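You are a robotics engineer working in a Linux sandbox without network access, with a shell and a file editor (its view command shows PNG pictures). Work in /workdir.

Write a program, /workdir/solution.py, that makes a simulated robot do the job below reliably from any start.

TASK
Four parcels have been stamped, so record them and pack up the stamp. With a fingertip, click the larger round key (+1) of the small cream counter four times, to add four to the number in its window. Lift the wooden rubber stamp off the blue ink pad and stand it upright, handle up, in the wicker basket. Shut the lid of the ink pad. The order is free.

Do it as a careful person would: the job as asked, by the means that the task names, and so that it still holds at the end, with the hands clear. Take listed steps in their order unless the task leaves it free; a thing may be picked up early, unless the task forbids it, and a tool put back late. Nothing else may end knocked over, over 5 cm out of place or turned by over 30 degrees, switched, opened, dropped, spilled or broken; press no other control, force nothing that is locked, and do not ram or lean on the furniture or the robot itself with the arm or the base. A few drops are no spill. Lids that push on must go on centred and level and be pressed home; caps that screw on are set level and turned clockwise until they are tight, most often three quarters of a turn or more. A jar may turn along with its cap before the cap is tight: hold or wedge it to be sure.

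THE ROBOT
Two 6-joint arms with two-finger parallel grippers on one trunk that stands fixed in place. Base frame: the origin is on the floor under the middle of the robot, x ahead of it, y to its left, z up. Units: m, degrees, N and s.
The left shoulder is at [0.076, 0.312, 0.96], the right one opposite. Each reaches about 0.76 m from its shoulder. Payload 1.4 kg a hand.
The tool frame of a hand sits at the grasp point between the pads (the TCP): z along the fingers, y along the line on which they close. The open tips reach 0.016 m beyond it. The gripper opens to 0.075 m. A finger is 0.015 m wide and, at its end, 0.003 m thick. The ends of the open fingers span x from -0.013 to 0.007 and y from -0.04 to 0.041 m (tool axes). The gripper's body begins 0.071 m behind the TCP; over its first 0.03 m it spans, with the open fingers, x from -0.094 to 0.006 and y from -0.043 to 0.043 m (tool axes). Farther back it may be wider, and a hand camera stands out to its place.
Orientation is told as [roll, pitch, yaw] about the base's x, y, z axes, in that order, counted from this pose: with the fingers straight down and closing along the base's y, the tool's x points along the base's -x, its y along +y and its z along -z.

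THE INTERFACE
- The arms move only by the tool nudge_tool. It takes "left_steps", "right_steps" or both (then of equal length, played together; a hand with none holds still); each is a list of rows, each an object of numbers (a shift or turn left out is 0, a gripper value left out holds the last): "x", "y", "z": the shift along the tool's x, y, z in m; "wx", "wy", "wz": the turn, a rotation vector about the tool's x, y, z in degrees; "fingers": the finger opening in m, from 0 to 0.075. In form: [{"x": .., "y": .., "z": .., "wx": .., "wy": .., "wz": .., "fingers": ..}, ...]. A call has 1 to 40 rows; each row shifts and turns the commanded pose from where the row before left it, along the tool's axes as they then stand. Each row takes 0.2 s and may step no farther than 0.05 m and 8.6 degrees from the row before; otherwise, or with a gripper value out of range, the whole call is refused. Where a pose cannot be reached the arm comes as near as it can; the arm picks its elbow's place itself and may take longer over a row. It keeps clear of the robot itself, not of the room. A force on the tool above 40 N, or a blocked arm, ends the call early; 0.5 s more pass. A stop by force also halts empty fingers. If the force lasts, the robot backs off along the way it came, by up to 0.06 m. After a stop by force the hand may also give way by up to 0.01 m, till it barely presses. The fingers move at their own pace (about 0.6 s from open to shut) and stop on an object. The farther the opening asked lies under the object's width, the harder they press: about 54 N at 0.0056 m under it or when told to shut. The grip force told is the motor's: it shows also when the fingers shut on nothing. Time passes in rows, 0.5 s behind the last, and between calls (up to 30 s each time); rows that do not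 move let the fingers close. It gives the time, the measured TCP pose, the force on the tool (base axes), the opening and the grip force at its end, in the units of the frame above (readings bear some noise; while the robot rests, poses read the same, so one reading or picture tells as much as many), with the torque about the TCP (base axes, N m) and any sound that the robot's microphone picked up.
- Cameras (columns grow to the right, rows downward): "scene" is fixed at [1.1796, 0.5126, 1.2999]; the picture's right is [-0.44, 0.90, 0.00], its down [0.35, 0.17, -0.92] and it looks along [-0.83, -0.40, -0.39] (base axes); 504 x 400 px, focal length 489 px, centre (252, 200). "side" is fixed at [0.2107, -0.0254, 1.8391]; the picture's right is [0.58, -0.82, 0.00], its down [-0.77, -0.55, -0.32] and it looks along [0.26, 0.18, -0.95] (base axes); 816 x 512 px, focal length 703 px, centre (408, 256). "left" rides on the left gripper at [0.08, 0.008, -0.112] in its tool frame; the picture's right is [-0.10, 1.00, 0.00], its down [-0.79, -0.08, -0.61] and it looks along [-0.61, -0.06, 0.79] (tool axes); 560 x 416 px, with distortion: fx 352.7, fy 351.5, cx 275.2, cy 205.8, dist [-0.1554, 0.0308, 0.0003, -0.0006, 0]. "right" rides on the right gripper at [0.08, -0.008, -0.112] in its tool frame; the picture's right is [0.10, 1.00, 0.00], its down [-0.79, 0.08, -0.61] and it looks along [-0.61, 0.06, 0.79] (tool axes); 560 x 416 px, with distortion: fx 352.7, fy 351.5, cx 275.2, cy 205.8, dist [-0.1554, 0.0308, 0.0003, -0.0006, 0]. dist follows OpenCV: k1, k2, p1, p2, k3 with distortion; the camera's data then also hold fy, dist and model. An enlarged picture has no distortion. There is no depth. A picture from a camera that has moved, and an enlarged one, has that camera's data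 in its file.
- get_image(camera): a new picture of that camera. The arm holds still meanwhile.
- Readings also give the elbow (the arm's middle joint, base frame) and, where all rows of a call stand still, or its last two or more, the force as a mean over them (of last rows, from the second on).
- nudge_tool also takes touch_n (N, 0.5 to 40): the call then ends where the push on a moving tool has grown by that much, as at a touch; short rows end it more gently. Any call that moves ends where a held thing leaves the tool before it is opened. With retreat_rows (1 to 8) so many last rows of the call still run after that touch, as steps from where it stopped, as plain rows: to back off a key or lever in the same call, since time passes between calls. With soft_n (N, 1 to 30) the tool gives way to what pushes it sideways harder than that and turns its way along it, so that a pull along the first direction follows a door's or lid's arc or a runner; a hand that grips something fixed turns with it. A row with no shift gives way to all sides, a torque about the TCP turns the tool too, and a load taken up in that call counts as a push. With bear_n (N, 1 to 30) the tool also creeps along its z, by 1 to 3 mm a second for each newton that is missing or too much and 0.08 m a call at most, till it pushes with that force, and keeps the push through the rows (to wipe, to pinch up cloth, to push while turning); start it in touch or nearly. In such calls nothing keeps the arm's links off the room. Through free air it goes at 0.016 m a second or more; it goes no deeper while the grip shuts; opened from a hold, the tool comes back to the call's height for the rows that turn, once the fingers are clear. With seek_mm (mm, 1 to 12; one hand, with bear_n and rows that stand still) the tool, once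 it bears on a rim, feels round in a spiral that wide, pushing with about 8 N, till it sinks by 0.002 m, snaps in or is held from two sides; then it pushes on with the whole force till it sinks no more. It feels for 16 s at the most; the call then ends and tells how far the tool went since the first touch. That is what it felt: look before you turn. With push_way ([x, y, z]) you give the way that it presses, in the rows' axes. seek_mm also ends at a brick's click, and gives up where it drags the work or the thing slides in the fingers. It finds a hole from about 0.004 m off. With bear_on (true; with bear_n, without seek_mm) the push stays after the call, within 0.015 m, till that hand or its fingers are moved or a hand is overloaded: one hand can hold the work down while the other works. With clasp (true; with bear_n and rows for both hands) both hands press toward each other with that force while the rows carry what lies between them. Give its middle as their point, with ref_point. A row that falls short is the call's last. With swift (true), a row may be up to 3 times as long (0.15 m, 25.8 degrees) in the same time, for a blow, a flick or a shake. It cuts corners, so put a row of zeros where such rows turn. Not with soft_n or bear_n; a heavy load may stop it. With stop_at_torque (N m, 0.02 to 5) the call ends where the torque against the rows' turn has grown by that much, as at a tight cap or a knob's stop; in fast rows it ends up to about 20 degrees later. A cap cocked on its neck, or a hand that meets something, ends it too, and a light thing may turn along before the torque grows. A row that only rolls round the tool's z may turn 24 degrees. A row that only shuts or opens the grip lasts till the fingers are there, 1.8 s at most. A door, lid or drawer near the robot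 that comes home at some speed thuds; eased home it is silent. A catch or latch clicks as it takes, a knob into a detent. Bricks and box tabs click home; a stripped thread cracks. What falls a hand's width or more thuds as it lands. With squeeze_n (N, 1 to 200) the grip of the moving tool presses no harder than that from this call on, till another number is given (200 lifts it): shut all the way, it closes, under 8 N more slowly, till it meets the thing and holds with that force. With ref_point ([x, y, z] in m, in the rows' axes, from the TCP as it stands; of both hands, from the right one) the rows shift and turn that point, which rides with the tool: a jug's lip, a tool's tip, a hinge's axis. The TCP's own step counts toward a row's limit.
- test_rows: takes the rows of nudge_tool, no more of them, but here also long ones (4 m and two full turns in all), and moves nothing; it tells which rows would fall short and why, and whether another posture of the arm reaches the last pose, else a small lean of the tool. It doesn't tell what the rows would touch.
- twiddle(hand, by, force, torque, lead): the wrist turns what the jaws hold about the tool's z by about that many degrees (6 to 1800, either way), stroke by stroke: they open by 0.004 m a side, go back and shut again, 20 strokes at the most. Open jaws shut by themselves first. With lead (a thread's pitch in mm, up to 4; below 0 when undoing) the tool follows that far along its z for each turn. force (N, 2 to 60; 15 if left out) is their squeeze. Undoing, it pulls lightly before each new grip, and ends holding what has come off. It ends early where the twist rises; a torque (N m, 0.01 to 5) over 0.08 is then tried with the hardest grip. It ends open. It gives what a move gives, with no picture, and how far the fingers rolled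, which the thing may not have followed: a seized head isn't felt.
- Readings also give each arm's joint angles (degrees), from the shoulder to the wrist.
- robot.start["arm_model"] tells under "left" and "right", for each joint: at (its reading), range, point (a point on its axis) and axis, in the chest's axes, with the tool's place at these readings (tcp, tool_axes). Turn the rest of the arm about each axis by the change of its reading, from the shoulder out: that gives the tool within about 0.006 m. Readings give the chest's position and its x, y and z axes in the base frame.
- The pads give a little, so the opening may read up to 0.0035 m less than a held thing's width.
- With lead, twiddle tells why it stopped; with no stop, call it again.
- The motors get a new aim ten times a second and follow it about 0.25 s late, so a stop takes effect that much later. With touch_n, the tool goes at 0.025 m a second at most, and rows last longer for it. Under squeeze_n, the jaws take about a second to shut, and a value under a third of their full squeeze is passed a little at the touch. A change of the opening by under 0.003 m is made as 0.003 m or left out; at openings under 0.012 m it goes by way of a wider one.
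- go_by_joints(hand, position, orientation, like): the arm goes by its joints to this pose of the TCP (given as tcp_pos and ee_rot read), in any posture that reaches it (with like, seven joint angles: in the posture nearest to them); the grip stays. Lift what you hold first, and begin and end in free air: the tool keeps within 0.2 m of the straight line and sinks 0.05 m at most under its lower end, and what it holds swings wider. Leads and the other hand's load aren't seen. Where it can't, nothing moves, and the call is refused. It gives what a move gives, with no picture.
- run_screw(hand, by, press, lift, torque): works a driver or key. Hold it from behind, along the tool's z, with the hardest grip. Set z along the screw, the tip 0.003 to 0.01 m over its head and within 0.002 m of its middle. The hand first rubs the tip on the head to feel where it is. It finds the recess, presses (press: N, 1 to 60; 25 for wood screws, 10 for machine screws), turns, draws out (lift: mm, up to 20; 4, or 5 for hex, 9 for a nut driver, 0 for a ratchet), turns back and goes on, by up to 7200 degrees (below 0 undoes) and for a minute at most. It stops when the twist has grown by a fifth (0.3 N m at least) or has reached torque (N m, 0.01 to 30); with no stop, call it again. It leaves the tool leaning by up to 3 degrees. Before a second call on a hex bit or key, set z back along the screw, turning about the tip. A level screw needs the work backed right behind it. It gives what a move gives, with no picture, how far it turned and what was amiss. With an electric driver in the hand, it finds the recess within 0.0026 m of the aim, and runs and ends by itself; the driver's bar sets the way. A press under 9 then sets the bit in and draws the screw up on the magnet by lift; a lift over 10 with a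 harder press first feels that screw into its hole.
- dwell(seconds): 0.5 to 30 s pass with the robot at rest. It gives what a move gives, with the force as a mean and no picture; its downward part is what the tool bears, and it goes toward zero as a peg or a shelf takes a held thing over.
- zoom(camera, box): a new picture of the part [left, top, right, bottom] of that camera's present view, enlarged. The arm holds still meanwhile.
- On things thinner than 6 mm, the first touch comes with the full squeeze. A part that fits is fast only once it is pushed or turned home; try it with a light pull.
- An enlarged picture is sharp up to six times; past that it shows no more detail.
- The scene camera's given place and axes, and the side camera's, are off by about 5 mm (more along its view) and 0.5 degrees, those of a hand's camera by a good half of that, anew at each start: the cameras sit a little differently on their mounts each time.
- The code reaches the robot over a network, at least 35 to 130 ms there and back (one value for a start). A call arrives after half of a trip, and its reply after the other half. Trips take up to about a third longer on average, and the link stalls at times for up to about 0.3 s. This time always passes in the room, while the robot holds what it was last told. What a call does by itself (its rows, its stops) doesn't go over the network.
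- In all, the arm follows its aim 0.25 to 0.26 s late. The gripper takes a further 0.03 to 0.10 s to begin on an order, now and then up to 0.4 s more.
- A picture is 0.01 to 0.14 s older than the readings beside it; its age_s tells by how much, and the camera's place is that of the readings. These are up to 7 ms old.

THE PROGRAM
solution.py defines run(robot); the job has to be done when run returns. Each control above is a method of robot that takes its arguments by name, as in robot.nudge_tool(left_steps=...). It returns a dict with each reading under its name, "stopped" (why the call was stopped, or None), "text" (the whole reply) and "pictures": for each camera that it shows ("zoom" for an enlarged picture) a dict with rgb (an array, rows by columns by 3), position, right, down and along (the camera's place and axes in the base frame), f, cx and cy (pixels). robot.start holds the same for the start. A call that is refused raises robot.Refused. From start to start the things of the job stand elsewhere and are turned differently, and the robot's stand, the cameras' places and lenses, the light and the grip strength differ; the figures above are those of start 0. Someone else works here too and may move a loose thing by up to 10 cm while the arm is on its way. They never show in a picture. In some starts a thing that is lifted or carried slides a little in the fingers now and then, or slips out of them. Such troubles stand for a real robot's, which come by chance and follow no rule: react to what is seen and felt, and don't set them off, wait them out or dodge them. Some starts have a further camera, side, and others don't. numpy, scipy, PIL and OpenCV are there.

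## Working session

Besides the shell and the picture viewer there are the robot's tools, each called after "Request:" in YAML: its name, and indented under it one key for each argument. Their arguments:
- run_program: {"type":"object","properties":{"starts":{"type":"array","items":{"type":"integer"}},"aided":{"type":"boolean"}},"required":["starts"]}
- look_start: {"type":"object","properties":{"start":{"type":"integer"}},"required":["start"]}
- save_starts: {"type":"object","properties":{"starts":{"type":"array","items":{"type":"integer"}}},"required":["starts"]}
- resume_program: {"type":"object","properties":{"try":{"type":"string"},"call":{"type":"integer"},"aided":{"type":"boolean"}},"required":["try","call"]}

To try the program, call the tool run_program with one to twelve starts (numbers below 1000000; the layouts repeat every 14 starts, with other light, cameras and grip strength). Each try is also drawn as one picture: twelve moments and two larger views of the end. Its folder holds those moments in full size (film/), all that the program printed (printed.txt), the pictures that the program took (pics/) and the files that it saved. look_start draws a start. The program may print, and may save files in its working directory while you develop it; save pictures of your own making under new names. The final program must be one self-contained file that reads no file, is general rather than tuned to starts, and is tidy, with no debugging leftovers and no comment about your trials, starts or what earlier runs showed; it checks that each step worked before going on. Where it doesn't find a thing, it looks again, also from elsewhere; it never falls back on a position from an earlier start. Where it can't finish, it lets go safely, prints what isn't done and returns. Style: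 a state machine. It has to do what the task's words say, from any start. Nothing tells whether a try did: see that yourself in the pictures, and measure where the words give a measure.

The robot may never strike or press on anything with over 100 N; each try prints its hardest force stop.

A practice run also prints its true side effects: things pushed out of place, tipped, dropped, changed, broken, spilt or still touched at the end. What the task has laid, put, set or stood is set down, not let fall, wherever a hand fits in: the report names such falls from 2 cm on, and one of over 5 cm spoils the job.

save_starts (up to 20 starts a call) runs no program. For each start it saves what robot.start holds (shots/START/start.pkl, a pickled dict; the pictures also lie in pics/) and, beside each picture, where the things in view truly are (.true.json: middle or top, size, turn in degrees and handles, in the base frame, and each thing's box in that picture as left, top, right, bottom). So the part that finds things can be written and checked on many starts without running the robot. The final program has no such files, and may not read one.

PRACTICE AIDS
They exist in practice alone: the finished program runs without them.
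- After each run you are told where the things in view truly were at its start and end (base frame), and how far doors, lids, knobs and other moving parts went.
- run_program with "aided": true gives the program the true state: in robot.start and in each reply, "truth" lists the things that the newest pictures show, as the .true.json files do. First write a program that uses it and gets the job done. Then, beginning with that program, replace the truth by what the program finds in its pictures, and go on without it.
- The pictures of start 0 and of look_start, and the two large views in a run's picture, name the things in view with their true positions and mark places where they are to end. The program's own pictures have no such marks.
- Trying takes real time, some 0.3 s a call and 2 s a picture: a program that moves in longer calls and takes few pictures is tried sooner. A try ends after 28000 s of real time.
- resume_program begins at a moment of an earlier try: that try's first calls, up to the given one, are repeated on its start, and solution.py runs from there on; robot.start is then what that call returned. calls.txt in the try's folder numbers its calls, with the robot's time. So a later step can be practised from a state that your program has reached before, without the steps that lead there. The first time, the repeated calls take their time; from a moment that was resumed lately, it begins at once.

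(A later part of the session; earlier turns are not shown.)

```bash
cd /workdir && cat src/h_job.py
```

```text
# ---------------------------------------------------------------- the job

CLICKS = 4
WIDE = 0.22                      # distance for a searching look
LID_SHUT = 5.0                   # a lid that is fitted at less than this angle is shut


class State(Enum):
    SURVEY = auto()
    FIND_STAMP = auto()
    GRIP_STAMP = auto()
    CARRY_STAMP = auto()
    SET_STAMP = auto()
    CHECK_STAMP = auto()
    CHECK_LID = auto()
    SHUT_LID = auto()
    READ_COUNTER = auto()
    CLICK_KEY = auto()
    PARK = auto()
    DONE = auto()


class Job:
    """What is known of the room and the hands, and one method for each state."""

    def __init__(self, robot):
        self.robot = robot
        self.arms = [Arm(robot, side) for side in ("left", "right")]
        self.room = Room()
        self.confirmed = set()           # the things that a hand's camera has seen
        self.hold = None                 # the stamp in the tool frame while it is held
        self.number = self.goal = None   # in the counter's window
        self.press_depth = 0.009

    # ---- moving

    def nearest_arm(self, *places):
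        return min(self.arms, key=lambda arm: max(np.linalg.norm((place - arm.points[0])[:2]) for place in places))

    def use(self, arm):
        """Go on with this arm, unless the one at work holds the stamp."""
        if arm is not self.arm and self.hold is None:
            self.rest()
            self.arm = arm

    def rest(self):
        side = np.sign(self.arm.points[0, 1])
        self.travel(Pose(np.array([0.28, side * 0.38, TABLE + 0.25]), leaning(15, side * 15)))

    def travel(self, goal, fingers=None):
        """Take the hand to the goal through free air, over the things where they are in the way."""
        arm = self.arm
        balls = hand_balls(max(arm.gap, fingers or 0))
        balls = balls if self.hold is None else np.vstack([balls, carried_balls(self.hold)])
        needed = min(0.03, *self.room.clearance([arm.aim, goal], balls)) - 0.003
        path = arm.swing(arm.aim, goal)
        if self.room.clearance(path, balls).min() < needed:
            stops = [arm.aim, self.raised(arm.aim), self.raised(goal), goal]
            path = [pose for a, b in zip(stops, stops[1:]) for pose in arm.swing(a, b)]
        arm.follow(path, fingers=fingers)

    def raised(self, pose):
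        return pose if pose.p[2] >= CARRY_HEIGHT else self.arm.moved_to(pose, np.append(pose.p[:2], CARRY_HEIGHT))

    # ---- looking

    def glance(self, pictures):
        """Note where the fixed cameras show the things that no hand has seen."""
        views = [View.of(pictures[camera]) for camera in ("scene", "side") if camera in pictures]
        for name in {"counter", "pad", "basket"} - self.confirmed:
            seen = best_of([seen for view in views for seen in FINDERS[name](view, self.room).anywhere()], 0.45)
            if seen:
                setattr(self.room, name, seen.pose)

    def look(self, box=None):
        """A picture from the hand at work, or an enlarged part of it."""
        arm = self.arm
        if box is None:
            picture = self.robot.get_image(camera=arm.side)["pictures"][arm.side]
        else:
            picture = self.robot.zoom(camera=arm.side, box=box)["pictures"]["zoom"]
        arm.pose = camera_of(picture) @ arm.given_mount.inverse() @ arm.error
        view = View.of(picture).riding(arm, self.hold)
        if box is None:
            self.lens = view
            if arm.gap > OPEN - 0.001 and arm.mount_support < 0.85:
                align_camera(view)
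        return view.riding(arm, self.hold)

    def look_closer(self, point, radius):
        """An enlarged picture of what lies within the radius of the point."""
        view = self.lens.riding(self.arm)
        half = np.minimum(radius * view.scale(point) / view.size[1], 0.5) * view.size
        middle = np.clip(view.project(point), half, view.size - half)
        return self.look([int(edge) for edge in (*(middle - half), *(middle + half))])

    def note(self, name, seen):
        """Take over a hand's sighting of a thing, and what it shows of the hand's own pose."""
        if seen:
            setattr(self.room, name, seen.pose)
            self.room.lid = seen.lid
            self.confirmed.add(name)
            self.arm.correct(seen.error.inverse() @ self.arm.pose)
        return seen is not None

    def measure(self, name, view):
        return self.note(name, FINDERS[name](view.riding(self.arm, self.hold), self.room).find(getattr(self.room, name)))

    def middle(self, name):
        return getattr(self.room, name).out(FINDERS[name].middle)

    def face(self, place, distance):
        unaligned = self.hold is None and self.arm.mount_support < 0.7
        self.travel(self.arm.facing(place, distance, 15), OPEN if unaligned else None)
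        return self.look()

    def inspect(self, name):
        """Look at the thing from close by until it is where the look was aimed. Gives that view, or None."""
        for _ in range(3):
            aimed = self.middle(name)
            view = self.face(aimed, FINDERS[name].distance)
            if not self.measure(name, view):
                break
            if np.linalg.norm(self.middle(name) - aimed) < 0.03:
                return view.riding(self.arm, self.hold)
        return None

    def likely_places(self, name):
        """Where the thing was, where the fixed cameras show it now, and then all along the table."""
        places = grid((0.42, 0.56), np.arange(-0.55, 0.4, 0.18), [TABLE + 0.04])
        if getattr(self.room, name):
            yield self.middle(name)
        self.rest()
        self.confirmed.discard(name)
        self.glance({camera: self.robot.get_image(camera=camera)["pictures"][camera]
                     for camera in ("scene", "side") if camera in self.robot.start["pictures"]})
        if getattr(self.room, name):
            yield self.middle(name)
            places = sorted(places, key=lambda place: np.linalg.norm(place - self.middle(name)))
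        yield from places

    def examine(self, name, *others):
        """Measure the thing with the hand that is nearest to it and to the others, searching for it if need be."""
        def nearest_arm(place):
            return self.nearest_arm(place, *(self.middle(other) for other in others if getattr(self.room, other)))

        def inspected():
            self.use(nearest_arm(self.middle(name)))
            return self.inspect(name)

        view = inspected() if name in self.confirmed else None
        places = self.likely_places(name)
        while view is None:
            place = next(places, None)
            if place is None:
                raise Trouble(f"the {name} is nowhere to be seen")
            self.use(nearest_arm(place))
            if self.arm.reaches([holding(leaning(45, self.arm.heading(place)), UP * WIDE, place)], 35.0)[0]:
                view = inspected() if self.measure(name, self.face(place, WIDE)) else None
        return view

    # ---- the states

    def survey(self):
        self.glance(self.robot.start["pictures"])
        for self.arm in self.arms:
            self.rest()
        return State.FIND_STAMP

    def find_stamp(self):
        if "basket" not in self.confirmed:
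            self.examine("basket", "pad")
        if not self.measure("stamp", self.examine("pad", "basket")):
            raise Trouble("the stamp is not on the pad")
        return State.GRIP_STAMP

    def grip_stamp(self):
        arm, room = self.arm, self.room
        grip = plan_grip(arm, room)
        self.travel(arm.moved_to(grip, backed(grip, 0.05).p), GRIP_OPENING)
        for _ in range(4):
            knob = room.stamp.out(KNOB)
            if not self.note("stamp", best_of(StampFinder(self.look(), room).near(room.stamp), 0.5)):
                raise Trouble("the stamp has gone from before the fingers")
            if np.linalg.norm(room.stamp.out(KNOB) - knob) > 0.02:
                raise Trouble("the stamp has moved")
            grip = holding(grip.R, GRIP, room.stamp.out(KNOB))
            if np.linalg.norm(arm.pose.out(GRIP) - room.stamp.out(KNOB)) < 0.003:
                break
            arm.settle(grip, step=0.012)
        arm.set_fingers(0.0, squeeze_n=30)
        if abs(arm.gap - 2 * KNOB_RADIUS) > 0.006:
            raise Trouble("the fingers have not shut on the stamp's knob")
        self.hold, room.stamp = arm.pose.inverse() @ room.stamp, None
        back = -unit(grip.p - arm.points[0]) * [1, 1, 0]
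        arm.follow([arm.moved_to(grip, grip.p + 0.012 * back + 0.04 * UP), self.raised(grip.shifted(0.04 * back))], step=0.015)
        return State.CARRY_STAMP

    def check_hold(self, view):
        """Measure how the stamp sits in the fingers."""
        if self.arm.gap < KNOB_RADIUS / 2:
            raise Trouble("the stamp has slipped out")
        self.hold = StampFinder(view.riding(self.arm), self.room).in_hand(self.hold) or self.hold

    def plan_in_basket(self):
        pose, space = plan_set_down(self.arm, self.room, self.hold, basket_spots(self.room.basket))
        if space < 0:
            raise Trouble("there is no room for the hand in the basket")
        return pose

    def carry_stamp(self):
        self.check_hold(self.examine("basket"))
        self.travel(self.raised(self.plan_in_basket()))
        view = self.look()
        self.check_hold(view)
        seen = best_of(BasketFinder(view, self.room).near(self.room.basket), 0.45)
        if not seen or np.linalg.norm(seen.pose.p - self.room.basket.p) > 0.02:
            raise Trouble("the basket is not under the stamp")
        return State.SET_STAMP

    def set_stamp(self):
        arm = self.arm
        down = self.plan_in_basket()
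        arm.go(arm.moved_to(down, down.p + 0.07 * UP), step=0.02)
        arm.settle(down.shifted(0.02 * UP), within=0.003)
        self.check_hold(self.look())
        self.put_down(self.plan_in_basket())
        return State.CHECK_STAMP

    def put_down(self, down):
        """Lower the stamp until it stands, let go of it and draw the hand back."""
        arm = self.arm
        arm.follow(arm.ahead([down]), step=0.005)
        for _ in range(4):
            height = arm.pose.p[2]
            arm.go(arm.aim.shifted(-0.005 * UP), step=0.0025)
            if height - arm.pose.p[2] < 0.0025:
                break
        else:
            raise Trouble("the stamp meets no floor")
        arm.set_fingers(GRIP_OPENING)
        stamp, self.hold = down @ self.hold, None
        self.room.stamp = Pose.flat(*stamp.p[:2], stamp.yaw, stamp.p[2])
        clear = arm.moved_to(down, backed(down, 0.035).p + 0.005 * UP)
        arm.follow([clear, self.raised(clear)], step=0.02)

    def check_stamp(self):
        view = self.face(self.middle("stamp"), 0.12)
        if not self.note("stamp", best_of(StampFinder(view, self.room).near(self.room.stamp), 0.5)):
            raise Trouble("the stamp does not stand where it was put")
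        return State.CHECK_LID

    def check_lid(self):
        self.examine("pad")
        return State.READ_COUNTER if self.room.lid < LID_SHUT else State.SHUT_LID

    def shut_lid(self):
        room = self.room
        arm, path = plan_lid(sorted(self.arms, key=lambda arm: arm is not self.arm), room)
        if arm is not self.arm:
            self.use(arm)
            if not self.inspect("pad"):
                raise Trouble("the ink pad has moved")
            arm, path = plan_lid([arm], room)
        arm.set_fingers(0.0, squeeze_n=20)
        self.travel(path[0])
        seen = best_of([PadFinder(self.look(), room).fit(room.pad)], 0.5)
        if not seen or np.linalg.norm(seen.pose.p - room.pad.p) > 0.015:
            raise Trouble("the ink pad has moved")
        arm.settle(path[1], within=0.003, step=0.012)
        aims = arm.ahead(path[2:])
        arm.follow(aims + [aims[-1].shifted(-0.008 * UP)], step=0.007)
        room.lid = 0.0
        arm.go(arm.moved_to(path[-1], path[-1].p + 0.05 * UP))
        return State.CHECK_LID

    def read_counter(self):
        if self.number is None or not self.inspect_window():
            self.examine("counter")
            if not self.inspect_window():
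                raise Trouble("the counter's window cannot be read")
        if self.goal is None:
            self.goal = self.number + CLICKS
        return State.CLICK_KEY if self.number < self.goal else State.PARK

    def inspect_window(self):
        room = self.room
        self.travel(self.arm.facing(self.middle("counter"), 0.10, 15))
        view = self.look_closer(self.middle("counter"), 0.055)
        if not self.note("counter", best_of(CounterFinder(view, room).near(room.counter), 0.7)):
            return False
        before, self.number = self.number, read_number(view.riding(self.arm), room.counter)
        if self.number == before:
            self.press_depth += 0.003
        return self.number is not None

    def click_key(self):
        arm, room = self.arm, self.room
        key = room.counter.out(KEY)
        axes = arm.leant([holding(leaning(tilt, arm.heading(key)), TIP, key + 0.02 * UP) for tilt in range(10, 50, 5)]).R
        if arm.gap > 0.003:
            arm.set_fingers(0.0, squeeze_n=20)
        for _ in range(3):
            arm.settle(holding(axes, TIP, key + 0.014 * UP), within=0.002)
            view = self.look_closer(self.middle("counter"), 0.05)
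            if not self.note("counter", best_of(CounterFinder(view, room).near(room.counter), 0.7)):
                raise Trouble("the counter has gone from under the finger")
            key = room.counter.out(KEY)
            if np.linalg.norm((arm.pose.out(TIP) - key)[:2]) < 0.003:
                break
        pressed = arm.ahead([holding(axes, TIP, key - self.press_depth * UP)])[0]
        arm.follow([pressed, pressed, holding(axes, TIP, key + 0.03 * UP)], step=0.006)
        return State.READ_COUNTER

    def park(self):
        self.rest()
        return State.DONE

    # ---- getting out of trouble

    def back_off(self):
        """Draw the hand back from whatever it was at; it keeps the stamp only if it holds it well."""
        arm = self.arm
        if self.hold is not None and arm.gap < KNOB_RADIUS / 2:
            self.hold = None
        if self.hold is None and 0.005 < arm.gap < GRIP_OPENING - 0.002:
            arm.set_fingers(GRIP_OPENING)
        if arm.pose.p[2] < CARRY_HEIGHT - 0.01:
            clear = arm.aim if self.hold is not None else arm.moved_to(arm.aim, backed(arm.aim, 0.03).p)
            arm.follow([clear, self.raised(clear)], step=0.02)


PARTS = {
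    "stand the stamp in the basket": (State.FIND_STAMP, State.GRIP_STAMP, State.CARRY_STAMP, State.SET_STAMP, State.CHECK_STAMP),
    "shut the lid of the ink pad": (State.CHECK_LID, State.SHUT_LID),
    "add four to the counter": (State.READ_COUNTER, State.CLICK_KEY),
}


def run(robot):
    job, state = Job(robot), State.SURVEY
    troubles = 0
    while state is not State.DONE:
        try:
            state = getattr(job, state.name.lower())()
        except Trouble as trouble:
            print(f"{state.name}: {trouble}")
            troubles += 1
            job.back_off()
            if troubles > 3:
                return
            state = State.CARRY_STAMP if job.hold is not None else next(states[0] for states in PARTS.values() if state in states)
```

```bash
cd /workdir && cat src/c_room.py src/d_view.py
```

```text
# ---------------------------------------------------------------- the things' shapes
# Each thing's frame has its origin in the middle of its underside.
# A shape is a list of convex parts, each an array of corner points.

COUNTER_HALF = np.array([0.040, 0.028, 0.010])       # x points from the keys to the window
KEY, KEY_RADIUS = np.array([-0.018, 0.008, 0.021]), 0.0104
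ZERO_KEY, ZERO_KEY_RADIUS = np.array([-0.024, -0.0157, 0.021]), 0.0056
WINDOW = np.array([0.024, 0.0, 0.019])
PAD_HALF = np.array([0.035, 0.055, 0.006])           # x points to the hinge
HINGE = np.array([0.036, 0.0, 0.009])
LID_LENGTH, LID_THICK, LID_OPEN = 0.071, 0.0098, 105.0
BLOCK_HALF = np.array([0.016, 0.031, 0.010])         # the stamp's foot
KNOB, KNOB_RADIUS = np.array([0.0, 0.0, 0.061]), 0.016  # the widest part of its handle
BASKET_HEIGHT, BASKET_FLOOR = 0.100, 0.008
BASKET_FOOT, BASKET_RIM = np.array([0.093, 0.063]), np.array([0.110, 0.080])
BASKET_CORNER, BASKET_WALL = 0.035, 0.014

TIP = np.array([0.002, 0.0, 0.016])                  # where the shut fingers touch things
GRIP = np.array([-0.005, 0.0, -0.005])               # where the fingers hold the knob
WRIST = np.array([0.0, 0.0, -0.075])                 # the point about which the readings' error turns the tool


def ring(radius, height, middle=(0.0, 0.0), count=24):
    angles = np.arange(count) * 2 * np.pi / count
    return np.column_stack([middle[0] + radius * np.cos(angles), middle[1] + radius * np.sin(angles),
                            np.full(count, height)])


def revolved(*profile, middle=(0.0, 0.0)):
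    return np.vstack([ring(radius, height, middle) for radius, height in profile])


def rounded_box(middle, half, radius):
    ways = unit(grid((0, 1), (0, 1), (0, 1))[1:])
    corners = grid((-1, 1), (-1, 1), (-1, 1))
    return (middle + corners[:, None] * (np.asarray(half) - radius + radius * ways)).reshape(-1, 3)


def oblong(half, radius, height):
    return np.vstack([ring(radius, height, corner * (half - radius)) for corner in grid((-1, 1), (-1, 1))])


def placed(pose, parts):
    return [pose.out(part) for part in parts]


def lid_frame(angle):
    """The lid's frame on the pad: x from the hinge to the free edge, z out through its inside."""
    return Pose(HINGE, turn("y", angle - 180))


COUNTER_SHAPE = [rounded_box([0, 0, 0.009], COUNTER_HALF, 0.0068)] + [
    revolved((radius, 0.019), (radius, key[2]), middle=key) for key, radius in ((KEY, KEY_RADIUS), (ZERO_KEY, ZERO_KEY_RADIUS))]
TRAY_SHAPE = [rounded_box([0, 0, 0.0047], [0.0335, 0.0548, 0.0047], 0.0025),
              rounded_box([0.038, 0, 0.007], [0.007, 0.052, 0.005], 0.002)]
LID_SHAPE = [rounded_box([0.0358, 0, -0.005], [0.0349, 0.0545, 0.0048], 0.0028)]
STAMP_SHAPE = [rounded_box([0, 0, 0.0105], [0.016, 0.0313, 0.0083], 0.004),
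               revolved((0.0075, 0.018), (0.0081, 0.046)),
               revolved((0.0083, 0.040), (0.0162, 0.0587), (0.0152, 0.0706), (0.0062, 0.0788))]
STAMP_COVER = [rounded_box(UP * BLOCK_HALF, BLOCK_HALF + 0.004, 0.001), revolved((0.012, 0.02), (0.02, 0.055), (0.02, 0.082))]
BASKET_SHAPE = [np.vstack([oblong(BASKET_FOOT, 0.023, 0.002), oblong(BASKET_RIM - 0.0015, 0.034, 0.093),
                           oblong(BASKET_RIM - 0.0065, 0.029, 0.098)])]


def pad_shape(lid):
    return TRAY_SHAPE + placed(lid_frame(lid), LID_SHAPE)


def finger_shapes(gap, sections=2):
    """The two fingers from their tips back, through so many cross-sections."""
    cuts = [grid((-0.0069, 0.0045), (0, 0.0025), [0.016]), grid((-0.0295, 0.0052), (0, 0.0073), [-0.014]),
            grid((-0.07, 0.007), (0, 0.034), [-0.06])]
    return [(np.vstack(cuts[:sections]) + [0, gap / 2, 0]) * [1, side, 1] for side in (-1, 1)]


def hand_shape(gap):
    return finger_shapes(gap, 3) + [grid((-0.09, 0.007), (-0.06, 0.06), (-0.058, -0.085))]


def box_distance(points, middle, half):
    beyond = np.abs(points - middle) - half
    return np.linalg.norm(np.maximum(beyond, 0), axis=-1) + np.minimum(beyond.max(axis=-1), 0)


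def basket_distance(points):
    """Distance to the basket's wall from points in its frame."""
    share = np.clip(points[..., 2:] / BASKET_HEIGHT, 0, 1)
    half = BASKET_FOOT + share * (BASKET_RIM - BASKET_FOOT) - BASKET_CORNER
    aside = box_distance(points[..., :2], 0, half) - BASKET_CORNER + BASKET_WALL / 2
    return np.hypot(aside, np.maximum(points[..., 2] - BASKET_HEIGHT + BASKET_WALL / 2, 0)) - BASKET_WALL / 2


def hand_balls(gap):
    """Balls (x, y, z, radius in the tool frame) that cover the fingers, the gripper and its camera."""
    finger = [(-0.002, 0.002, 0.011, 0.005), (-0.004, 0.003, -0.003, 0.008), (-0.008, 0.006, -0.022, 0.012),
              (-0.012, 0.010, -0.043, 0.017), (-0.012, 0.014, -0.062, 0.019), (-0.05, 0.010, -0.058, 0.018)]
    balls = [(x, side * (gap / 2 + y), z, r) for x, y, z, r in finger for side in (-1, 1)]
    balls += [(x, y, -0.088, 0.024) for x in (-0.016, -0.072) for y in (-0.024, 0.024)]
    return np.array(balls + [(-0.044, 0, -0.14, 0.036), (0.025, 0, -0.121, 0.01), (0.05, 0, -0.121, 0.01),
                             (0.087, 0, -0.121, 0.022)])


STAMP_BALLS = grid((-0.009, 0.009), (-0.024, 0, 0.024), [0.008], [0.008])


@dataclass
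class Room:
    """Where the things are believed to stand."""
    counter: Pose = None
    pad: Pose = None
    lid: float = LID_OPEN
    stamp: Pose = None
    basket: Pose = None

    def distance(self, points, but=()):
        """Distance from the points to the nearest thing, leaving out those named."""
        shapes = {
            "counter": lambda: box_distance(self.counter.into(points), UP * COUNTER_HALF, COUNTER_HALF),
            "pad": lambda: box_distance(self.pad.into(points), UP * PAD_HALF, PAD_HALF),
            "lid": lambda: box_distance((self.pad @ lid_frame(self.lid)).into(points),
                                        [LID_LENGTH / 2, 0, -LID_THICK / 2], [LID_LENGTH / 2, PAD_HALF[1], LID_THICK / 2]),
            "stamp": lambda: np.minimum(box_distance(self.stamp.into(points), UP * BLOCK_HALF, BLOCK_HALF),
                                        box_distance(self.stamp.into(points), UP * 0.04, UP * 0.023) - KNOB_RADIUS),
            "basket": lambda: basket_distance(self.basket.into(points)),
        }
        nearest = np.full(points.shape[:-1], np.inf) if "table" in but else points[..., 2] - TABLE
        for name, shape in shapes.items():
            if name not in but and getattr(self, "pad" if name == "lid" else name) is not None:
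                nearest = np.minimum(nearest, shape())
        return nearest

    def clearance(self, poses, balls, but=()):
        """For each pose, how far the balls that ride with it stay from the things."""
        points = np.array([pose.out(balls[:, :3]) for pose in poses])
        return (self.distance(points, but) - balls[:, 3]).min(axis=1)


# ---------------------------------------------------------------- pictures

@dataclass
class View:
    """A picture with its camera, the arm that carries the camera, if any, and the shapes that hide part of it."""
    rgb: np.ndarray
    camera: Pose
    focal: np.ndarray
    centre: np.ndarray
    bend: np.ndarray
    arm: Arm = None
    hiders: list = ()

    @staticmethod
    def of(picture):
        return View(picture["rgb"].astype(np.float32), camera_of(picture),
                    np.array([picture["f"], picture.get("fy", picture["f"])]),
                    np.array([picture["cx"], picture["cy"]]) - 0.5, np.array(picture.get("dist", np.zeros(5)), float))

    @property
    def size(self):
        return np.array(self.rgb.shape[1::-1])

    def riding(self, arm, hold=None):
        """This view as it is taken by the arm where it stands, with its hand and what that holds in the way."""
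        hiders = hand_shape(arm.gap) + ([] if hold is None else placed(hold, STAMP_COVER))
        return replace(self, camera=arm.pose @ arm.mount, arm=arm, hiders=placed(arm.pose, hiders))

    def project(self, points):
        local = self.camera.into(points)
        flat = local[..., :2] / np.maximum(local[..., 2:], 0.01)
        square = np.minimum((flat ** 2).sum(axis=-1, keepdims=True), 2.0)
        return self.centre + self.focal * flat * (1 + self.bend[0] * square + self.bend[1] * square ** 2)

    def scale(self, point):
        """Pixels per metre at the point's distance."""
        return self.focal[0] / max(self.camera.into(point)[2], 0.05)

    def shows(self, pixels, margin=0.0):
        return ((pixels >= margin) & (pixels <= self.size - 1 - margin)).all(axis=-1)


def sample(image, pixels):
    """The image's values at a two-dimensional array of pixels."""
    return cv2.remap(image, pixels.astype(np.float32), None, cv2.INTER_LINEAR, borderMode=cv2.BORDER_REPLICATE)


def blur(image, sigma):
    return cv2.GaussianBlur(image, (0, 0), max(sigma, 0.3))


def ramp(values, low, high):
    return np.clip((values - low) / (high - low), 0, 1)


def darkness(view):
    return -np.log(view.rgb.max(axis=2) + 40)


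def paleness(view):
    """High on the cream counter, middling on wood and low on the counter's keys."""
    return np.log(blur(view.rgb[..., 2], 0.6) + 20)


def blueness(view, low=-0.25, high=0.45):
    red, green, blue = cv2.split(blur(view.rgb, 0.7) + 8)
    return ramp(np.log(blue / np.maximum(red, green)), low, high)


def wicker(view, scale):
    """High where tan ridges and dark gaps alternate, at so many pixels per metre."""
    light = blur(np.log(view.rgb[..., 1] + 20), 0.0004 * scale)
    disc = cv2.getStructuringElement(cv2.MORPH_ELLIPSE, (2 * int(0.004 * scale) + 3,) * 2)
    sigma = max(1.2, 0.003 * scale)
    rough = np.minimum(*(blur(cv2.morphologyEx(light, hat, disc), sigma) for hat in (cv2.MORPH_BLACKHAT, cv2.MORPH_TOPHAT)))
    red, green, blue = cv2.split(np.log(blur(view.rgb, sigma) + 10))
    tan = ramp(red - blue, 0.15, 0.35) * ramp((red - green) / np.maximum(red - blue, 0.05), 0.7, 0.55)
    return ramp(rough, 0.03, 0.12) * tan


def colours(view):
    """Brightness and two colour ratios, for edges whose two sides may be of any kind."""
    red, green, blue = cv2.split(np.log(blur(view.rgb, 0.7) + 25))
    return np.dstack([1.5 * green, 2 * (red - blue), 3 * (red - green)])


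# ---------------------------------------------------------------- fitting outlines

def hull(view, part):
    """The indices of the part's corners that form its outline, and their pixels."""
    pixels = view.project(part).astype(np.float32)
    order = cv2.convexHull(pixels, returnPoints=False)[:, 0]
    return order, pixels[order]


def within(outline, pixels, margin=0.0):
    """Which pixels lie inside the convex outline grown by the margin."""
    along = unit(np.roll(outline, -1, axis=0) - outline)
    return ((((pixels[:, None] - outline) * along[:, ::-1]) @ [1, -1]) < margin).all(axis=1)


def mask_of(view, parts, grow=0):
    mask = np.zeros(view.rgb.shape[:2], np.uint8)
    for part in parts:
        cv2.fillConvexPoly(mask, np.clip(hull(view, part)[1] * 8, -1e5, 1e5).astype(np.int32), 1, shift=3)
    return cv2.dilate(mask, np.ones((2 * grow + 1,) * 2, np.uint8)) > 0


def outline_points(view, parts, merged, spacing):
    """Points along the visible outline: weights on the stacked corners, outward normals and part numbers."""
    hulls = [hull(view, part) for part in parts]
    corners = np.vstack(parts)
    firsts = np.cumsum([0] + [len(part) for part in parts])
    weights, normals, numbers = [], [], []
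    for number, (order, outline) in enumerate(hulls):
        sides = np.roll(outline, -1, axis=0) - outline
        ends = np.cumsum(np.append(0, np.linalg.norm(sides, axis=1)))
        at = np.interp(np.arange(0.5, ends[-1], max(spacing, ends[-1] / 400)), ends, np.arange(len(ends)))
        side = np.minimum(at.astype(int), len(order) - 1)
        mix = np.zeros((len(at), len(corners)))
        mix[np.arange(len(at)), firsts[number] + order[side]] = 1 - (at - side)
        mix[np.arange(len(at)), firsts[number] + np.roll(order, -1)[side]] += at - side
        pixels = view.project(mix @ corners)
        seen = view.shows(pixels, 3)
        for other, (_, cover) in enumerate(hulls):
            if merged and other != number:
                seen &= ~within(cover, pixels, 1.0)
        for hider in view.hiders:
            seen &= ~within(hull(view, hider)[1], pixels, 5.0)
        weights.append(mix[seen])
        normals.append((unit(sides[side])[:, ::-1] * [1, -1])[seen])
        numbers.append(np.full(seen.sum(), number))
    return np.vstack(weights), np.vstack(normals), np.concatenate(numbers)


@dataclass
class Edges:
    """Matches outlines to a map of a picture that is higher inside them than outside."""
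    view: View
    image: np.ndarray
    strong: float                # the step that counts as a full edge
    senses: tuple = None         # per part, for parts painted inside each other
    grain: float = 1.0           # how wide the map's edges are, in pixels

    def steps(self, pixels, across):
        """How strong the edge is at pixels[point, place]."""
        return (sample(self.image, pixels - across[:, None]) - sample(self.image, pixels + across[:, None])) / self.strong

    def outline(self, shape, x, spread, spacing):
        """Pixels along the outline of shape(x), a grain's step across it at each, and how the parameters move them."""
        parts = shape(x)
        weights, normals, numbers = outline_points(self.view, parts, self.senses is None, spacing)
        normals = self.grain * normals * (1 if self.senses is None else np.array(self.senses)[numbers, None])
        pixels = self.view.project(weights @ np.vstack(parts))
        moves = [self.view.project(weights @ np.vstack(shape(x + way))) - pixels for way in np.diag(spread) / 100]
        return pixels, normals, 100 * np.stack(moves, axis=1)

    def search(self, shape, spread):
        """The parameters, out of many drawn from the spread, that lay the outline best on edges."""
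        pixels, normals, moves = self.outline(shape, 0 * spread, spread, 6.0)
        if len(pixels) < 8:
            return 0 * spread
        random = np.random.default_rng(0)
        best, wander = np.zeros((40, len(spread))), np.linalg.norm(moves, axis=(1, 2)).mean() / self.grain
        for share in (1.0, 0.4, 0.2, 0.1, 0.05):
            tries = np.vstack([best, np.repeat(best, 40, axis=0) + share * random.normal(size=(1600, len(spread)))])
            steps = self.steps(pixels[:, None] + tries @ moves, max(1.5, share * wander / 6) * normals)
            best = tries[np.argsort(0.004 * (tries ** 2).sum(axis=1) - np.clip(steps, -0.3, 1).mean(axis=0))[:40]]
        return best[0] * spread

    def fit(self, shape, spread):
        """Fit the parameters of shape(parameters), which are expected within about the spread from zero.

        Gives the parameters and the share of the outline that then lies on edges.
        """
        spread = np.asarray(spread, float)
        x = self.search(shape, spread)
        for reach in (7, 5, 4, 3):
            pixels, normals, moves = self.outline(shape, x, spread, 4.0)
            if len(pixels) < 12:
                return x, 0.0
            places = np.arange(-reach, reach + 0.1, 0.5)
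            steps = self.steps(pixels[:, None] + places[:, None] * normals[:, None], 1.5 * normals)
            steps = ndimage.gaussian_filter1d(steps, 1.5, axis=1, mode="nearest")
            best = (np.tanh(steps / 3) * (1 - 0.5 * (places / reach) ** 2)).argmax(axis=1)
            peaks = steps[np.arange(len(best)), best]
            near = (np.maximum(steps - 0.6 * peaks[:, None], 0) + 1e-9) * (np.abs(places - places[best, None]) <= 2.5)
            gaps, strengths = near @ places / near.sum(axis=1), np.clip(peaks, 0, 1)
            slopes = (moves * normals[:, None]).sum(axis=2) / self.grain ** 2
            change = np.zeros(len(x))
            for tolerance in np.maximum(reach * np.array([0.7, 0.4, 0.25, 0.2]), 0.8):
                trust = 0.2 * strengths ** 2 / (1 + ((gaps - slopes @ change) / tolerance) ** 2) ** 2 / tolerance ** 2
                change = np.linalg.solve(slopes.T @ (slopes * trust[:, None]) + np.eye(len(x)),
                                         slopes.T @ (trust * gaps) - x / spread)
            x = x + change * spread
        return x, np.mean(strengths * (np.abs(gaps - slopes @ change) < 1.6))


class SmoothEdges(Edges):
    """Matches the outline of a smooth thing before any background."""

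    def steps(self, pixels, across):
        outside, inside, deeper = (sample(self.image, pixels - k * across[:, None]) for k in (-1, 1, 2.5))
        return (np.linalg.norm(inside - outside, axis=2) - np.linalg.norm(inside - deeper, axis=2)) / self.strong
```

```bash
cd /workdir && cat src/e_find.py src/f_read.py src/g_plan.py
```

```text
# ---------------------------------------------------------------- finding the things

REACHABLE = np.array([[0.25, -0.75], [0.80, 0.50]])  # the corners of the part of the table that is searched
SURE = 0.78                                           # the share of an outline on edges that ends a search


def probes(*groups):
    """Rows of x, y, z and the value that a thing's map is expected to have there."""
    return np.vstack([np.column_stack([points, np.full(len(points), value)]) for points, value in groups])


def frame_points(half, heights, count):
    """Points round an upright rectangle."""
    points = grid(np.linspace(-half[0], half[0], count), np.linspace(-half[1], half[1], count), heights)
    return points[np.isclose(np.abs(points[:, :2]), half).any(axis=1)]


def scan(view, image, marks, step):
    """Poses on the table at which the image correlates best with a thing's probes."""
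    rim = int(np.linalg.norm(marks[:, :2], axis=1).max() / step) + 1
    xs, ys = (np.arange(low - rim * step, high + rim * step, step) for low, high in REACHABLE.T)
    free = (~mask_of(view, view.hiders, 3)).astype(np.float32)
    levels = {}
    for height in set(marks[:, 2]):
        pixels = view.project(np.dstack([*np.meshgrid(xs, ys, indexing="ij"), np.full((len(xs), len(ys)), TABLE + height)]))
        seen = sample(free, pixels) * view.shows(pixels)
        levels[height] = np.stack([seen, seen * sample(image, pixels), seen * sample(image, pixels) ** 2])
    yaws = np.arange(0, 360, 15)
    rows, columns = len(xs) - 2 * rim, len(ys) - 2 * rim
    scores = np.zeros((len(yaws), rows, columns), np.float32)
    for score, yaw in zip(scores, yaws):
        cells = np.round(marks[:, :3] @ turn("z", yaw)[:2].T / step).astype(int) + rim
        sums = {value: np.zeros((3, rows, columns), np.float32) for value in set(marks[:, 3])}
        for (i, j), (height, value) in zip(cells, marks[:, 2:]):
            sums[value] += levels[height][:, i:i + rows, j:j + columns]
        (count, total, squares), (due, product, _) = sum(sums.values()), sum(v * s for v, s in sums.items())
        count = count + 1e-3
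        variance = np.maximum(squares - total ** 2 / count, 0) + 0.03 * len(marks)
        score[:] = (product - due * total / count) / np.sqrt(variance * marks[:, 3].var() * len(marks))
    peaks = np.argwhere((scores == ndimage.maximum_filter(scores, (3, 7, 7), mode="wrap")) & (scores > 0.25))
    peaks = sorted(peaks, key=lambda peak: -scores[tuple(peak)])[:4]
    return [Pose.flat(xs[i + rim], ys[j + rim], yaws[k]) for k, i, j in peaks]


@dataclass
class Sighting:
    """A thing as fitted to one picture, and the motion that takes it to where the camera's pose made it seem."""
    pose: Pose
    support: float
    error: Pose
    lid: float


def best_of(sightings, enough):
    return max((seen for seen in sightings if seen.support > enough), key=lambda seen: seen.support, default=None)


class Finder:
    """Finds one thing that rests on a level surface in one picture."""
    step = 0.01                # of the scan
    middle = 0.02 * UP
    distance = 0.11            # from the fingers, for a close look
    enough = 0.55              # the share of its outline that has to lie on edges
    height_spread = 0.003
    lid_spread = ()

    def __init__(self, view, room):
        self.view, self.room = view, room

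    def fit(self, guess, shift=0.012, twist=5.0, lid=None):
        """Fit the thing's place and turn together with the camera's height and lean."""
        arm, middle = self.view.arm, guess.out(self.middle)
        pivot, lean = (arm.pose.out(WRIST), 3.0) if arm else (self.view.camera.p, 0.4)

        def sighting(x, support=0.0):
            error = varied(ORIGIN, [0, 0, *x[3:6], 0], pivot)
            eye, aim = error.into([self.view.camera.p, middle + [x[0], x[1], 0]])
            move = eye + (aim - eye) * (middle - eye)[2] / (aim - eye)[2] - middle
            return Sighting(varied(guess, [*move, 0, 0, x[2]], middle), support, error,
                            (self.room.lid if lid is None else lid) + sum(x[6:]))

        def shape(x):
            seen = sighting(x)
            return placed(seen.error @ seen.pose, self.shape(seen.lid))

        return sighting(*self.edges.fit(shape, [shift, shift, twist, self.height_spread, lean, lean, *self.lid_spread]))

    def anywhere(self):
        return [self.fit(pose, 1.5 * self.step, 9.0) for pose in scan(self.view, self.marks(), self.probes(), self.step)]

    def near(self, guess):
        return [self.fit(guess)]

    def find(self, guess=None):
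        """The thing near the guess or, failing that, anywhere in the picture; None if it does not show."""
        found = [] if guess is None else self.near(guess)
        if not best_of(found, SURE):
            found += self.anywhere()
        return best_of(found, self.enough)


class CounterFinder(Finder):
    step = 0.004

    def __init__(self, view, room):
        super().__init__(view, room)
        self.edges = Edges(view, paleness(view), 0.25, senses=(1, -1, -1))

    def shape(self, lid):
        return COUNTER_SHAPE

    def marks(self):
        red, green, blue = cv2.split(np.log(blur(self.view.rgb, 0.6) + 20))
        wood = (red - blue > 0.25) & (red - green > 0.05) & (red > np.median(red))
        level = np.median(blue[wood]) if wood.any() else np.median(blue)
        return ramp(blue - level, -0.05, 0.3) * ramp(red - blue, -0.15, -0.05)

    def probes(self):
        return probes(
            (np.vstack([ring(0.006, 0.02, KEY, 8), ring(0.002, 0.02, ZERO_KEY, 3)]), 0.0),
            (grid([WINDOW[0]], np.linspace(-0.01, 0.01, 5), [0.02]), 0.0),
            (np.vstack([grid((-0.001, 0.004, 0.009), np.linspace(-0.02, 0.02, 5), [0.02]), ring(0.015, 0.02, KEY, 8),
                        grid((0.018, 0.026, 0.034), (-0.022, 0.022), [0.02])]), 1.0),
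            (frame_points(COUNTER_HALF[:2] + 0.009, [0.02], 6), 0.0))


class PadFinder(Finder):
    step, middle, distance = 0.008, 0.03 * UP, 0.14
    lid_spread = (4.0,)

    def __init__(self, view, room):
        super().__init__(view, room)
        self.edges = Edges(view, blueness(view), 0.5)

    def shape(self, lid):
        return pad_shape(lid)

    def near(self, guess):
        found = [self.fit(guess)]
        if found[0].support < SURE:
            found += [self.fit(guess, lid=lid) for lid in np.linspace(0, LID_OPEN, 8)]
        return found

    def marks(self):
        return blueness(self.view, 0.05, 0.35)

    def probes(self):
        lid, across = lid_frame(self.room.lid), np.linspace(-0.047, 0.047, 5)
        return probes(
            (grid((-0.027, 0, 0.027), (-0.047, -0.035, 0.035, 0.047), [0.008]), 1.0),
            (lid.out(grid((0.02, 0.04, 0.062), across, [-0.005])), 1.0),
            (frame_points(PAD_HALF[:2] + 0.012, [0.008], 5), 0.0),
            (lid.out(np.vstack([grid((0.04, 0.062), (-0.067, 0.067), [-0.005]), grid([0.085], across, [-0.005])])), 0.0))


class BasketFinder(Finder):
    step, middle, distance = 0.012, 0.06 * UP, 0.21
    height_spread = 0.001

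    def __init__(self, view, room):
        super().__init__(view, room)
        scale = view.scale(room.basket.p + 0.06 * UP if room.basket else np.append(REACHABLE.mean(axis=0), TABLE))
        self.edges = Edges(view, wicker(view, scale), 0.5, grain=max(1.3, 0.0025 * scale))

    def shape(self, lid):
        return BASKET_SHAPE

    def marks(self):
        return self.edges.image

    def probes(self):
        return probes(
            (np.vstack([frame_points(BASKET_FOOT - 0.014, [0.01], 5), frame_points(BASKET_RIM - 0.018, [0.09], 6)]), 1.0),
            (np.vstack([frame_points(BASKET_FOOT + 0.02, [0.01], 5), frame_points(BASKET_RIM + 0.016, [0.09], 6)]), 0.0))


class StampFinder(Finder):
    middle = 0.04 * UP
    enough = 0.6

    def __init__(self, view, room):
        super().__init__(view, room)
        self.edges = SmoothEdges(view, colours(view), 0.15)

    def shape(self, lid):
        return STAMP_SHAPE

    def anywhere(self):
        return [self.fit(self.room.pad @ Pose.flat(0, y, 0, 2 * PAD_HALF[2]), 0.01, 15.0) for y in (0, -0.025, 0.025)]

    def in_hand(self, hold):
        """How the stamp sits in the tool frame, fitted from how it sat before."""
        def moved(x):
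            return varied(hold, [x[0], 0, *x[1:]], hold.out(KNOB))

        x, support = self.edges.fit(lambda x: placed(self.view.arm.pose @ moved(x), STAMP_SHAPE), [0.003, 0.003, 3, 6, 4])
        return moved(x) if support > self.enough else None


FINDERS = {"counter": CounterFinder, "pad": PadFinder, "basket": BasketFinder, "stamp": StampFinder}


def align_camera(view):
    """Find from the open fingertips where the hand's camera truly sits on its mount."""
    arm = view.arm
    stumps = np.array([(x, y, z) for x, z in ((0.001, -0.012), (-0.06, -0.05)) for y in (-0.07, 0.07)])
    edges = Edges(replace(view, camera=arm.given_mount, hiders=[stumps]), darkness(view), 0.35)
    shift, support = edges.fit(lambda x: [part - arm.given_mount.R @ x for part in finger_shapes(OPEN)], [0.002, 0.002, 0.005])
    if support > max(arm.mount_support, 0.5):
        arm.mount, arm.mount_support = arm.given_mount.shifted(arm.given_mount.R @ shift), support


# ---------------------------------------------------------------- reading the counter

DIGIT_PITCH = 0.0096
DIGIT_FACES = """
..+###+.. ...+++... ..+###+.. ..+###+.. .....+++. .+++++++. ..++##+.. +++++++++ ..+###+.. ..+###+..
.+##+##+. .+####... .+##+##+. .###+##+. ....+##+. .###++++. .+##+##+. +#######+ .##+++##. .###+##+.
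.##+..##. .#++##... +##...##+ +##...##+ ...+###+. .##...... .##+..++. ......##+ +##...##+ +##..+##.
+##...##+ .+..##... .++...##+ ......##+ ...#++#+. .##...... +##...... .....+#+. +##...##+ +#+...##+
+##...+#+ ....##... .....+##. .....+##. ..+#.+#+. .##++++.. +#+.+++.. .....##.. .+#+.+##. +#+...+#+
+##...+#+ ....##... .....##+. ...+##+.. .+#+.+#+. +######+. +######+. ....+#+.. ..#####.. +##+.+##+
+##...+#+ ....##... ...+##+.. ...++##+. .#+..+#+. .+++.+##+ +##+.+##+ ...+##... .+#+++#+. .+##+###+
+##...+#+ ....##... ..+##+... ......##+ +#+..+#+. ......+#+ +##...+#+ ...+#+... +##...+#+ ..+++++#+
.##...##+ ....##... .+##+.... .+....+#+ ######### ......+#+ +##...+#+ ...##.... +#+...+#+ ......+#+
.##+..##. ....##... .##+..... +##...##+ +++++###+ +#+...##+ .##+..##+ ..+##.... +##...+#+ .++..+##.
.+##+##+. .+++##+++ +#######+ .##++###+ .....+#+. .###+###. .+##++##. ..+#+.... .##+++##+ .##++##+.
..+###+.. .+######+ +#######+ .++####+. .....+#+. .++###++. ..+###++. ..+#+.... .++####+. .++###+..
"""
DIGITS = [cv2.resize(np.float32([[".+#".index(mark) for mark in row.split()[digit]] for row in DIGIT_FACES.strip().splitlines()]),
                     (36, 48), interpolation=cv2.INTER_CUBIC) for digit in range(10)]


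def read_digit(view, counter, place):
    """The digit so many places to the right of the window's middle, or None if it is not clear."""
    down, right = (np.mgrid[-32:32, -24:24] + 0.5) / 4000
    points = counter.out(WINDOW - np.dstack([down, right + place * DIGIT_PITCH, 0 * down]))
    ink = -sample(view.rgb.mean(axis=2), view.project(points))
    matches = np.array([cv2.matchTemplate(ink, face, cv2.TM_CCOEFF_NORMED).max() for face in DIGITS])
    second, best = np.sort(matches)[-2:]
    return int(matches.argmax()) if best > 0.8 and best - second > 0.03 else None


def read_number(view, counter):
    digits = [read_digit(view, counter, place) for place in (-1, 0, 1)]
    return None if None in digits else 100 * digits[0] + 10 * digits[1] + digits[2]


# ---------------------------------------------------------------- planning

GRIP_OPENING = 0.058
CARRY_HEIGHT = TABLE + 0.2       # of the tool, for the hanging stamp to clear the basket's rim


def line(start, goal, count=6):
    return [start.towards(goal, share) for share in np.linspace(0, 1, count)]


def backed(pose, distance):
    return pose.shifted(-distance * pose.R[:, 2])


def carried_balls(hold):
    return np.column_stack([hold.out(STAMP_BALLS[:, :3]), STAMP_BALLS[:, 3]])


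def plan_set_down(arm, room, hold, spots):
    """The tool pose that stands the held stamp on the one of the spots with most room, and that room."""
    ahead = -hold.inverse().R[:, 0]
    natural = arm.heading(spots[0]) - np.degrees(np.arctan2(ahead[1], ahead[0]))
    choices = [(spot, twist) for spot in spots for twist in (0, -15, 15, -30, 30)]
    poses = [Pose(spot, turn("z", natural + twist)) @ hold.inverse() for spot, twist in choices]
    space = np.min([room.clearance([pose.shifted(UP * rise) for pose in poses], balls, but)
                    for rise in (0, 0.03, 0.06)
                    for balls, but in ((hand_balls(GRIP_OPENING), ["stamp"]), (carried_balls(hold), ["stamp", "table"]))], axis=0)
    space[~arm.reaches(poses, 28.0)] = -1.0
    costs = [0.05 * np.linalg.norm(spot - spots[0]) + 1e-4 * abs(twist) for spot, twist in choices]
    best = np.argmax(np.minimum(space, 0.035) - costs)
    return poses[best], space[best]


def basket_spots(basket):
    return basket.out(grid((0, -0.015, 0.015, -0.03, 0.03), (0, -0.01, 0.01), [BASKET_FLOOR]))


def plan_grip(arm, room):
    """A pose with the fingers round the stamp's knob from which the stamp can be stood in the basket."""
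    knob, choices = room.stamp.out(KNOB), []
    for tilt in range(15, 55, 5):
        twists = np.array([0, -8, 8, -16, 16, -25, 25, -35, 35, -45, 45])
        poses = [holding(leaning(tilt, arm.heading(knob) + twist), GRIP, knob) for twist in twists]
        space = room.clearance(poses, hand_balls(GRIP_OPENING), ["stamp"])
        space[~arm.reaches(poses, 30.0)] = -1.0
        best = np.argmax(np.minimum(space, 0.015) - 1e-4 * np.abs(twists))
        _, space_there = plan_set_down(arm, room, poses[best].inverse() @ room.stamp, basket_spots(room.basket))
        choices.append((min(space[best], 0.8 * space_there, 0.012), -tilt, poses[best]))
        if choices[-1][0] >= 0.012:
            break
    space, _, pose = max(choices, key=lambda choice: choice[:2])
    if space < 0:
        raise Trouble("there is no way for the hand from the stamp to the basket")
    return pose


def lid_path(room, tilt, yaw, across):
    """Poses that bring the shut fingers down behind the lid, draw it forward by its edge and lay it down."""
    def touching(angle):
        lid = room.pad @ lid_frame(angle)
        if angle > 90 - tilt:
            return holding(leaning(tilt, yaw), np.array([0.004, 0, -0.002]), lid.out([LID_LENGTH, across, -LID_THICK]))
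        return holding(leaning(tilt, yaw), TIP, lid.out([LID_LENGTH - 0.018, across, -LID_THICK]))

    first = touching(room.lid)
    behind = first.shifted(-0.013 * first.R[:, 0] if room.lid > 90 - tilt else -0.013 * (room.pad @ lid_frame(room.lid)).R[:, 2])
    return [backed(behind, 0.04), behind] + [touching(angle) for angle in np.linspace(room.lid, 0, 11)]


def plan_lid(arms, room):
    """The arm and the path that shut the lid with the least lean of the fingers."""
    for tilt, arm, across, twist in itertools.product(range(15, 65, 5), arms, (0, -0.02, 0.02, -0.035, 0.035), (0, -15, 15)):
        path = lid_path(room, tilt, arm.heading(room.pad.out(HINGE + [0, across, 0])) + twist, across)
        if room.clearance(path, hand_balls(0), ["pad", "lid"]).min() > 0.012 and arm.reaches(path[:3] + path[-1:], 30.0).all():
            return arm, path
    raise Trouble("there is no way for a hand round the lid")
```

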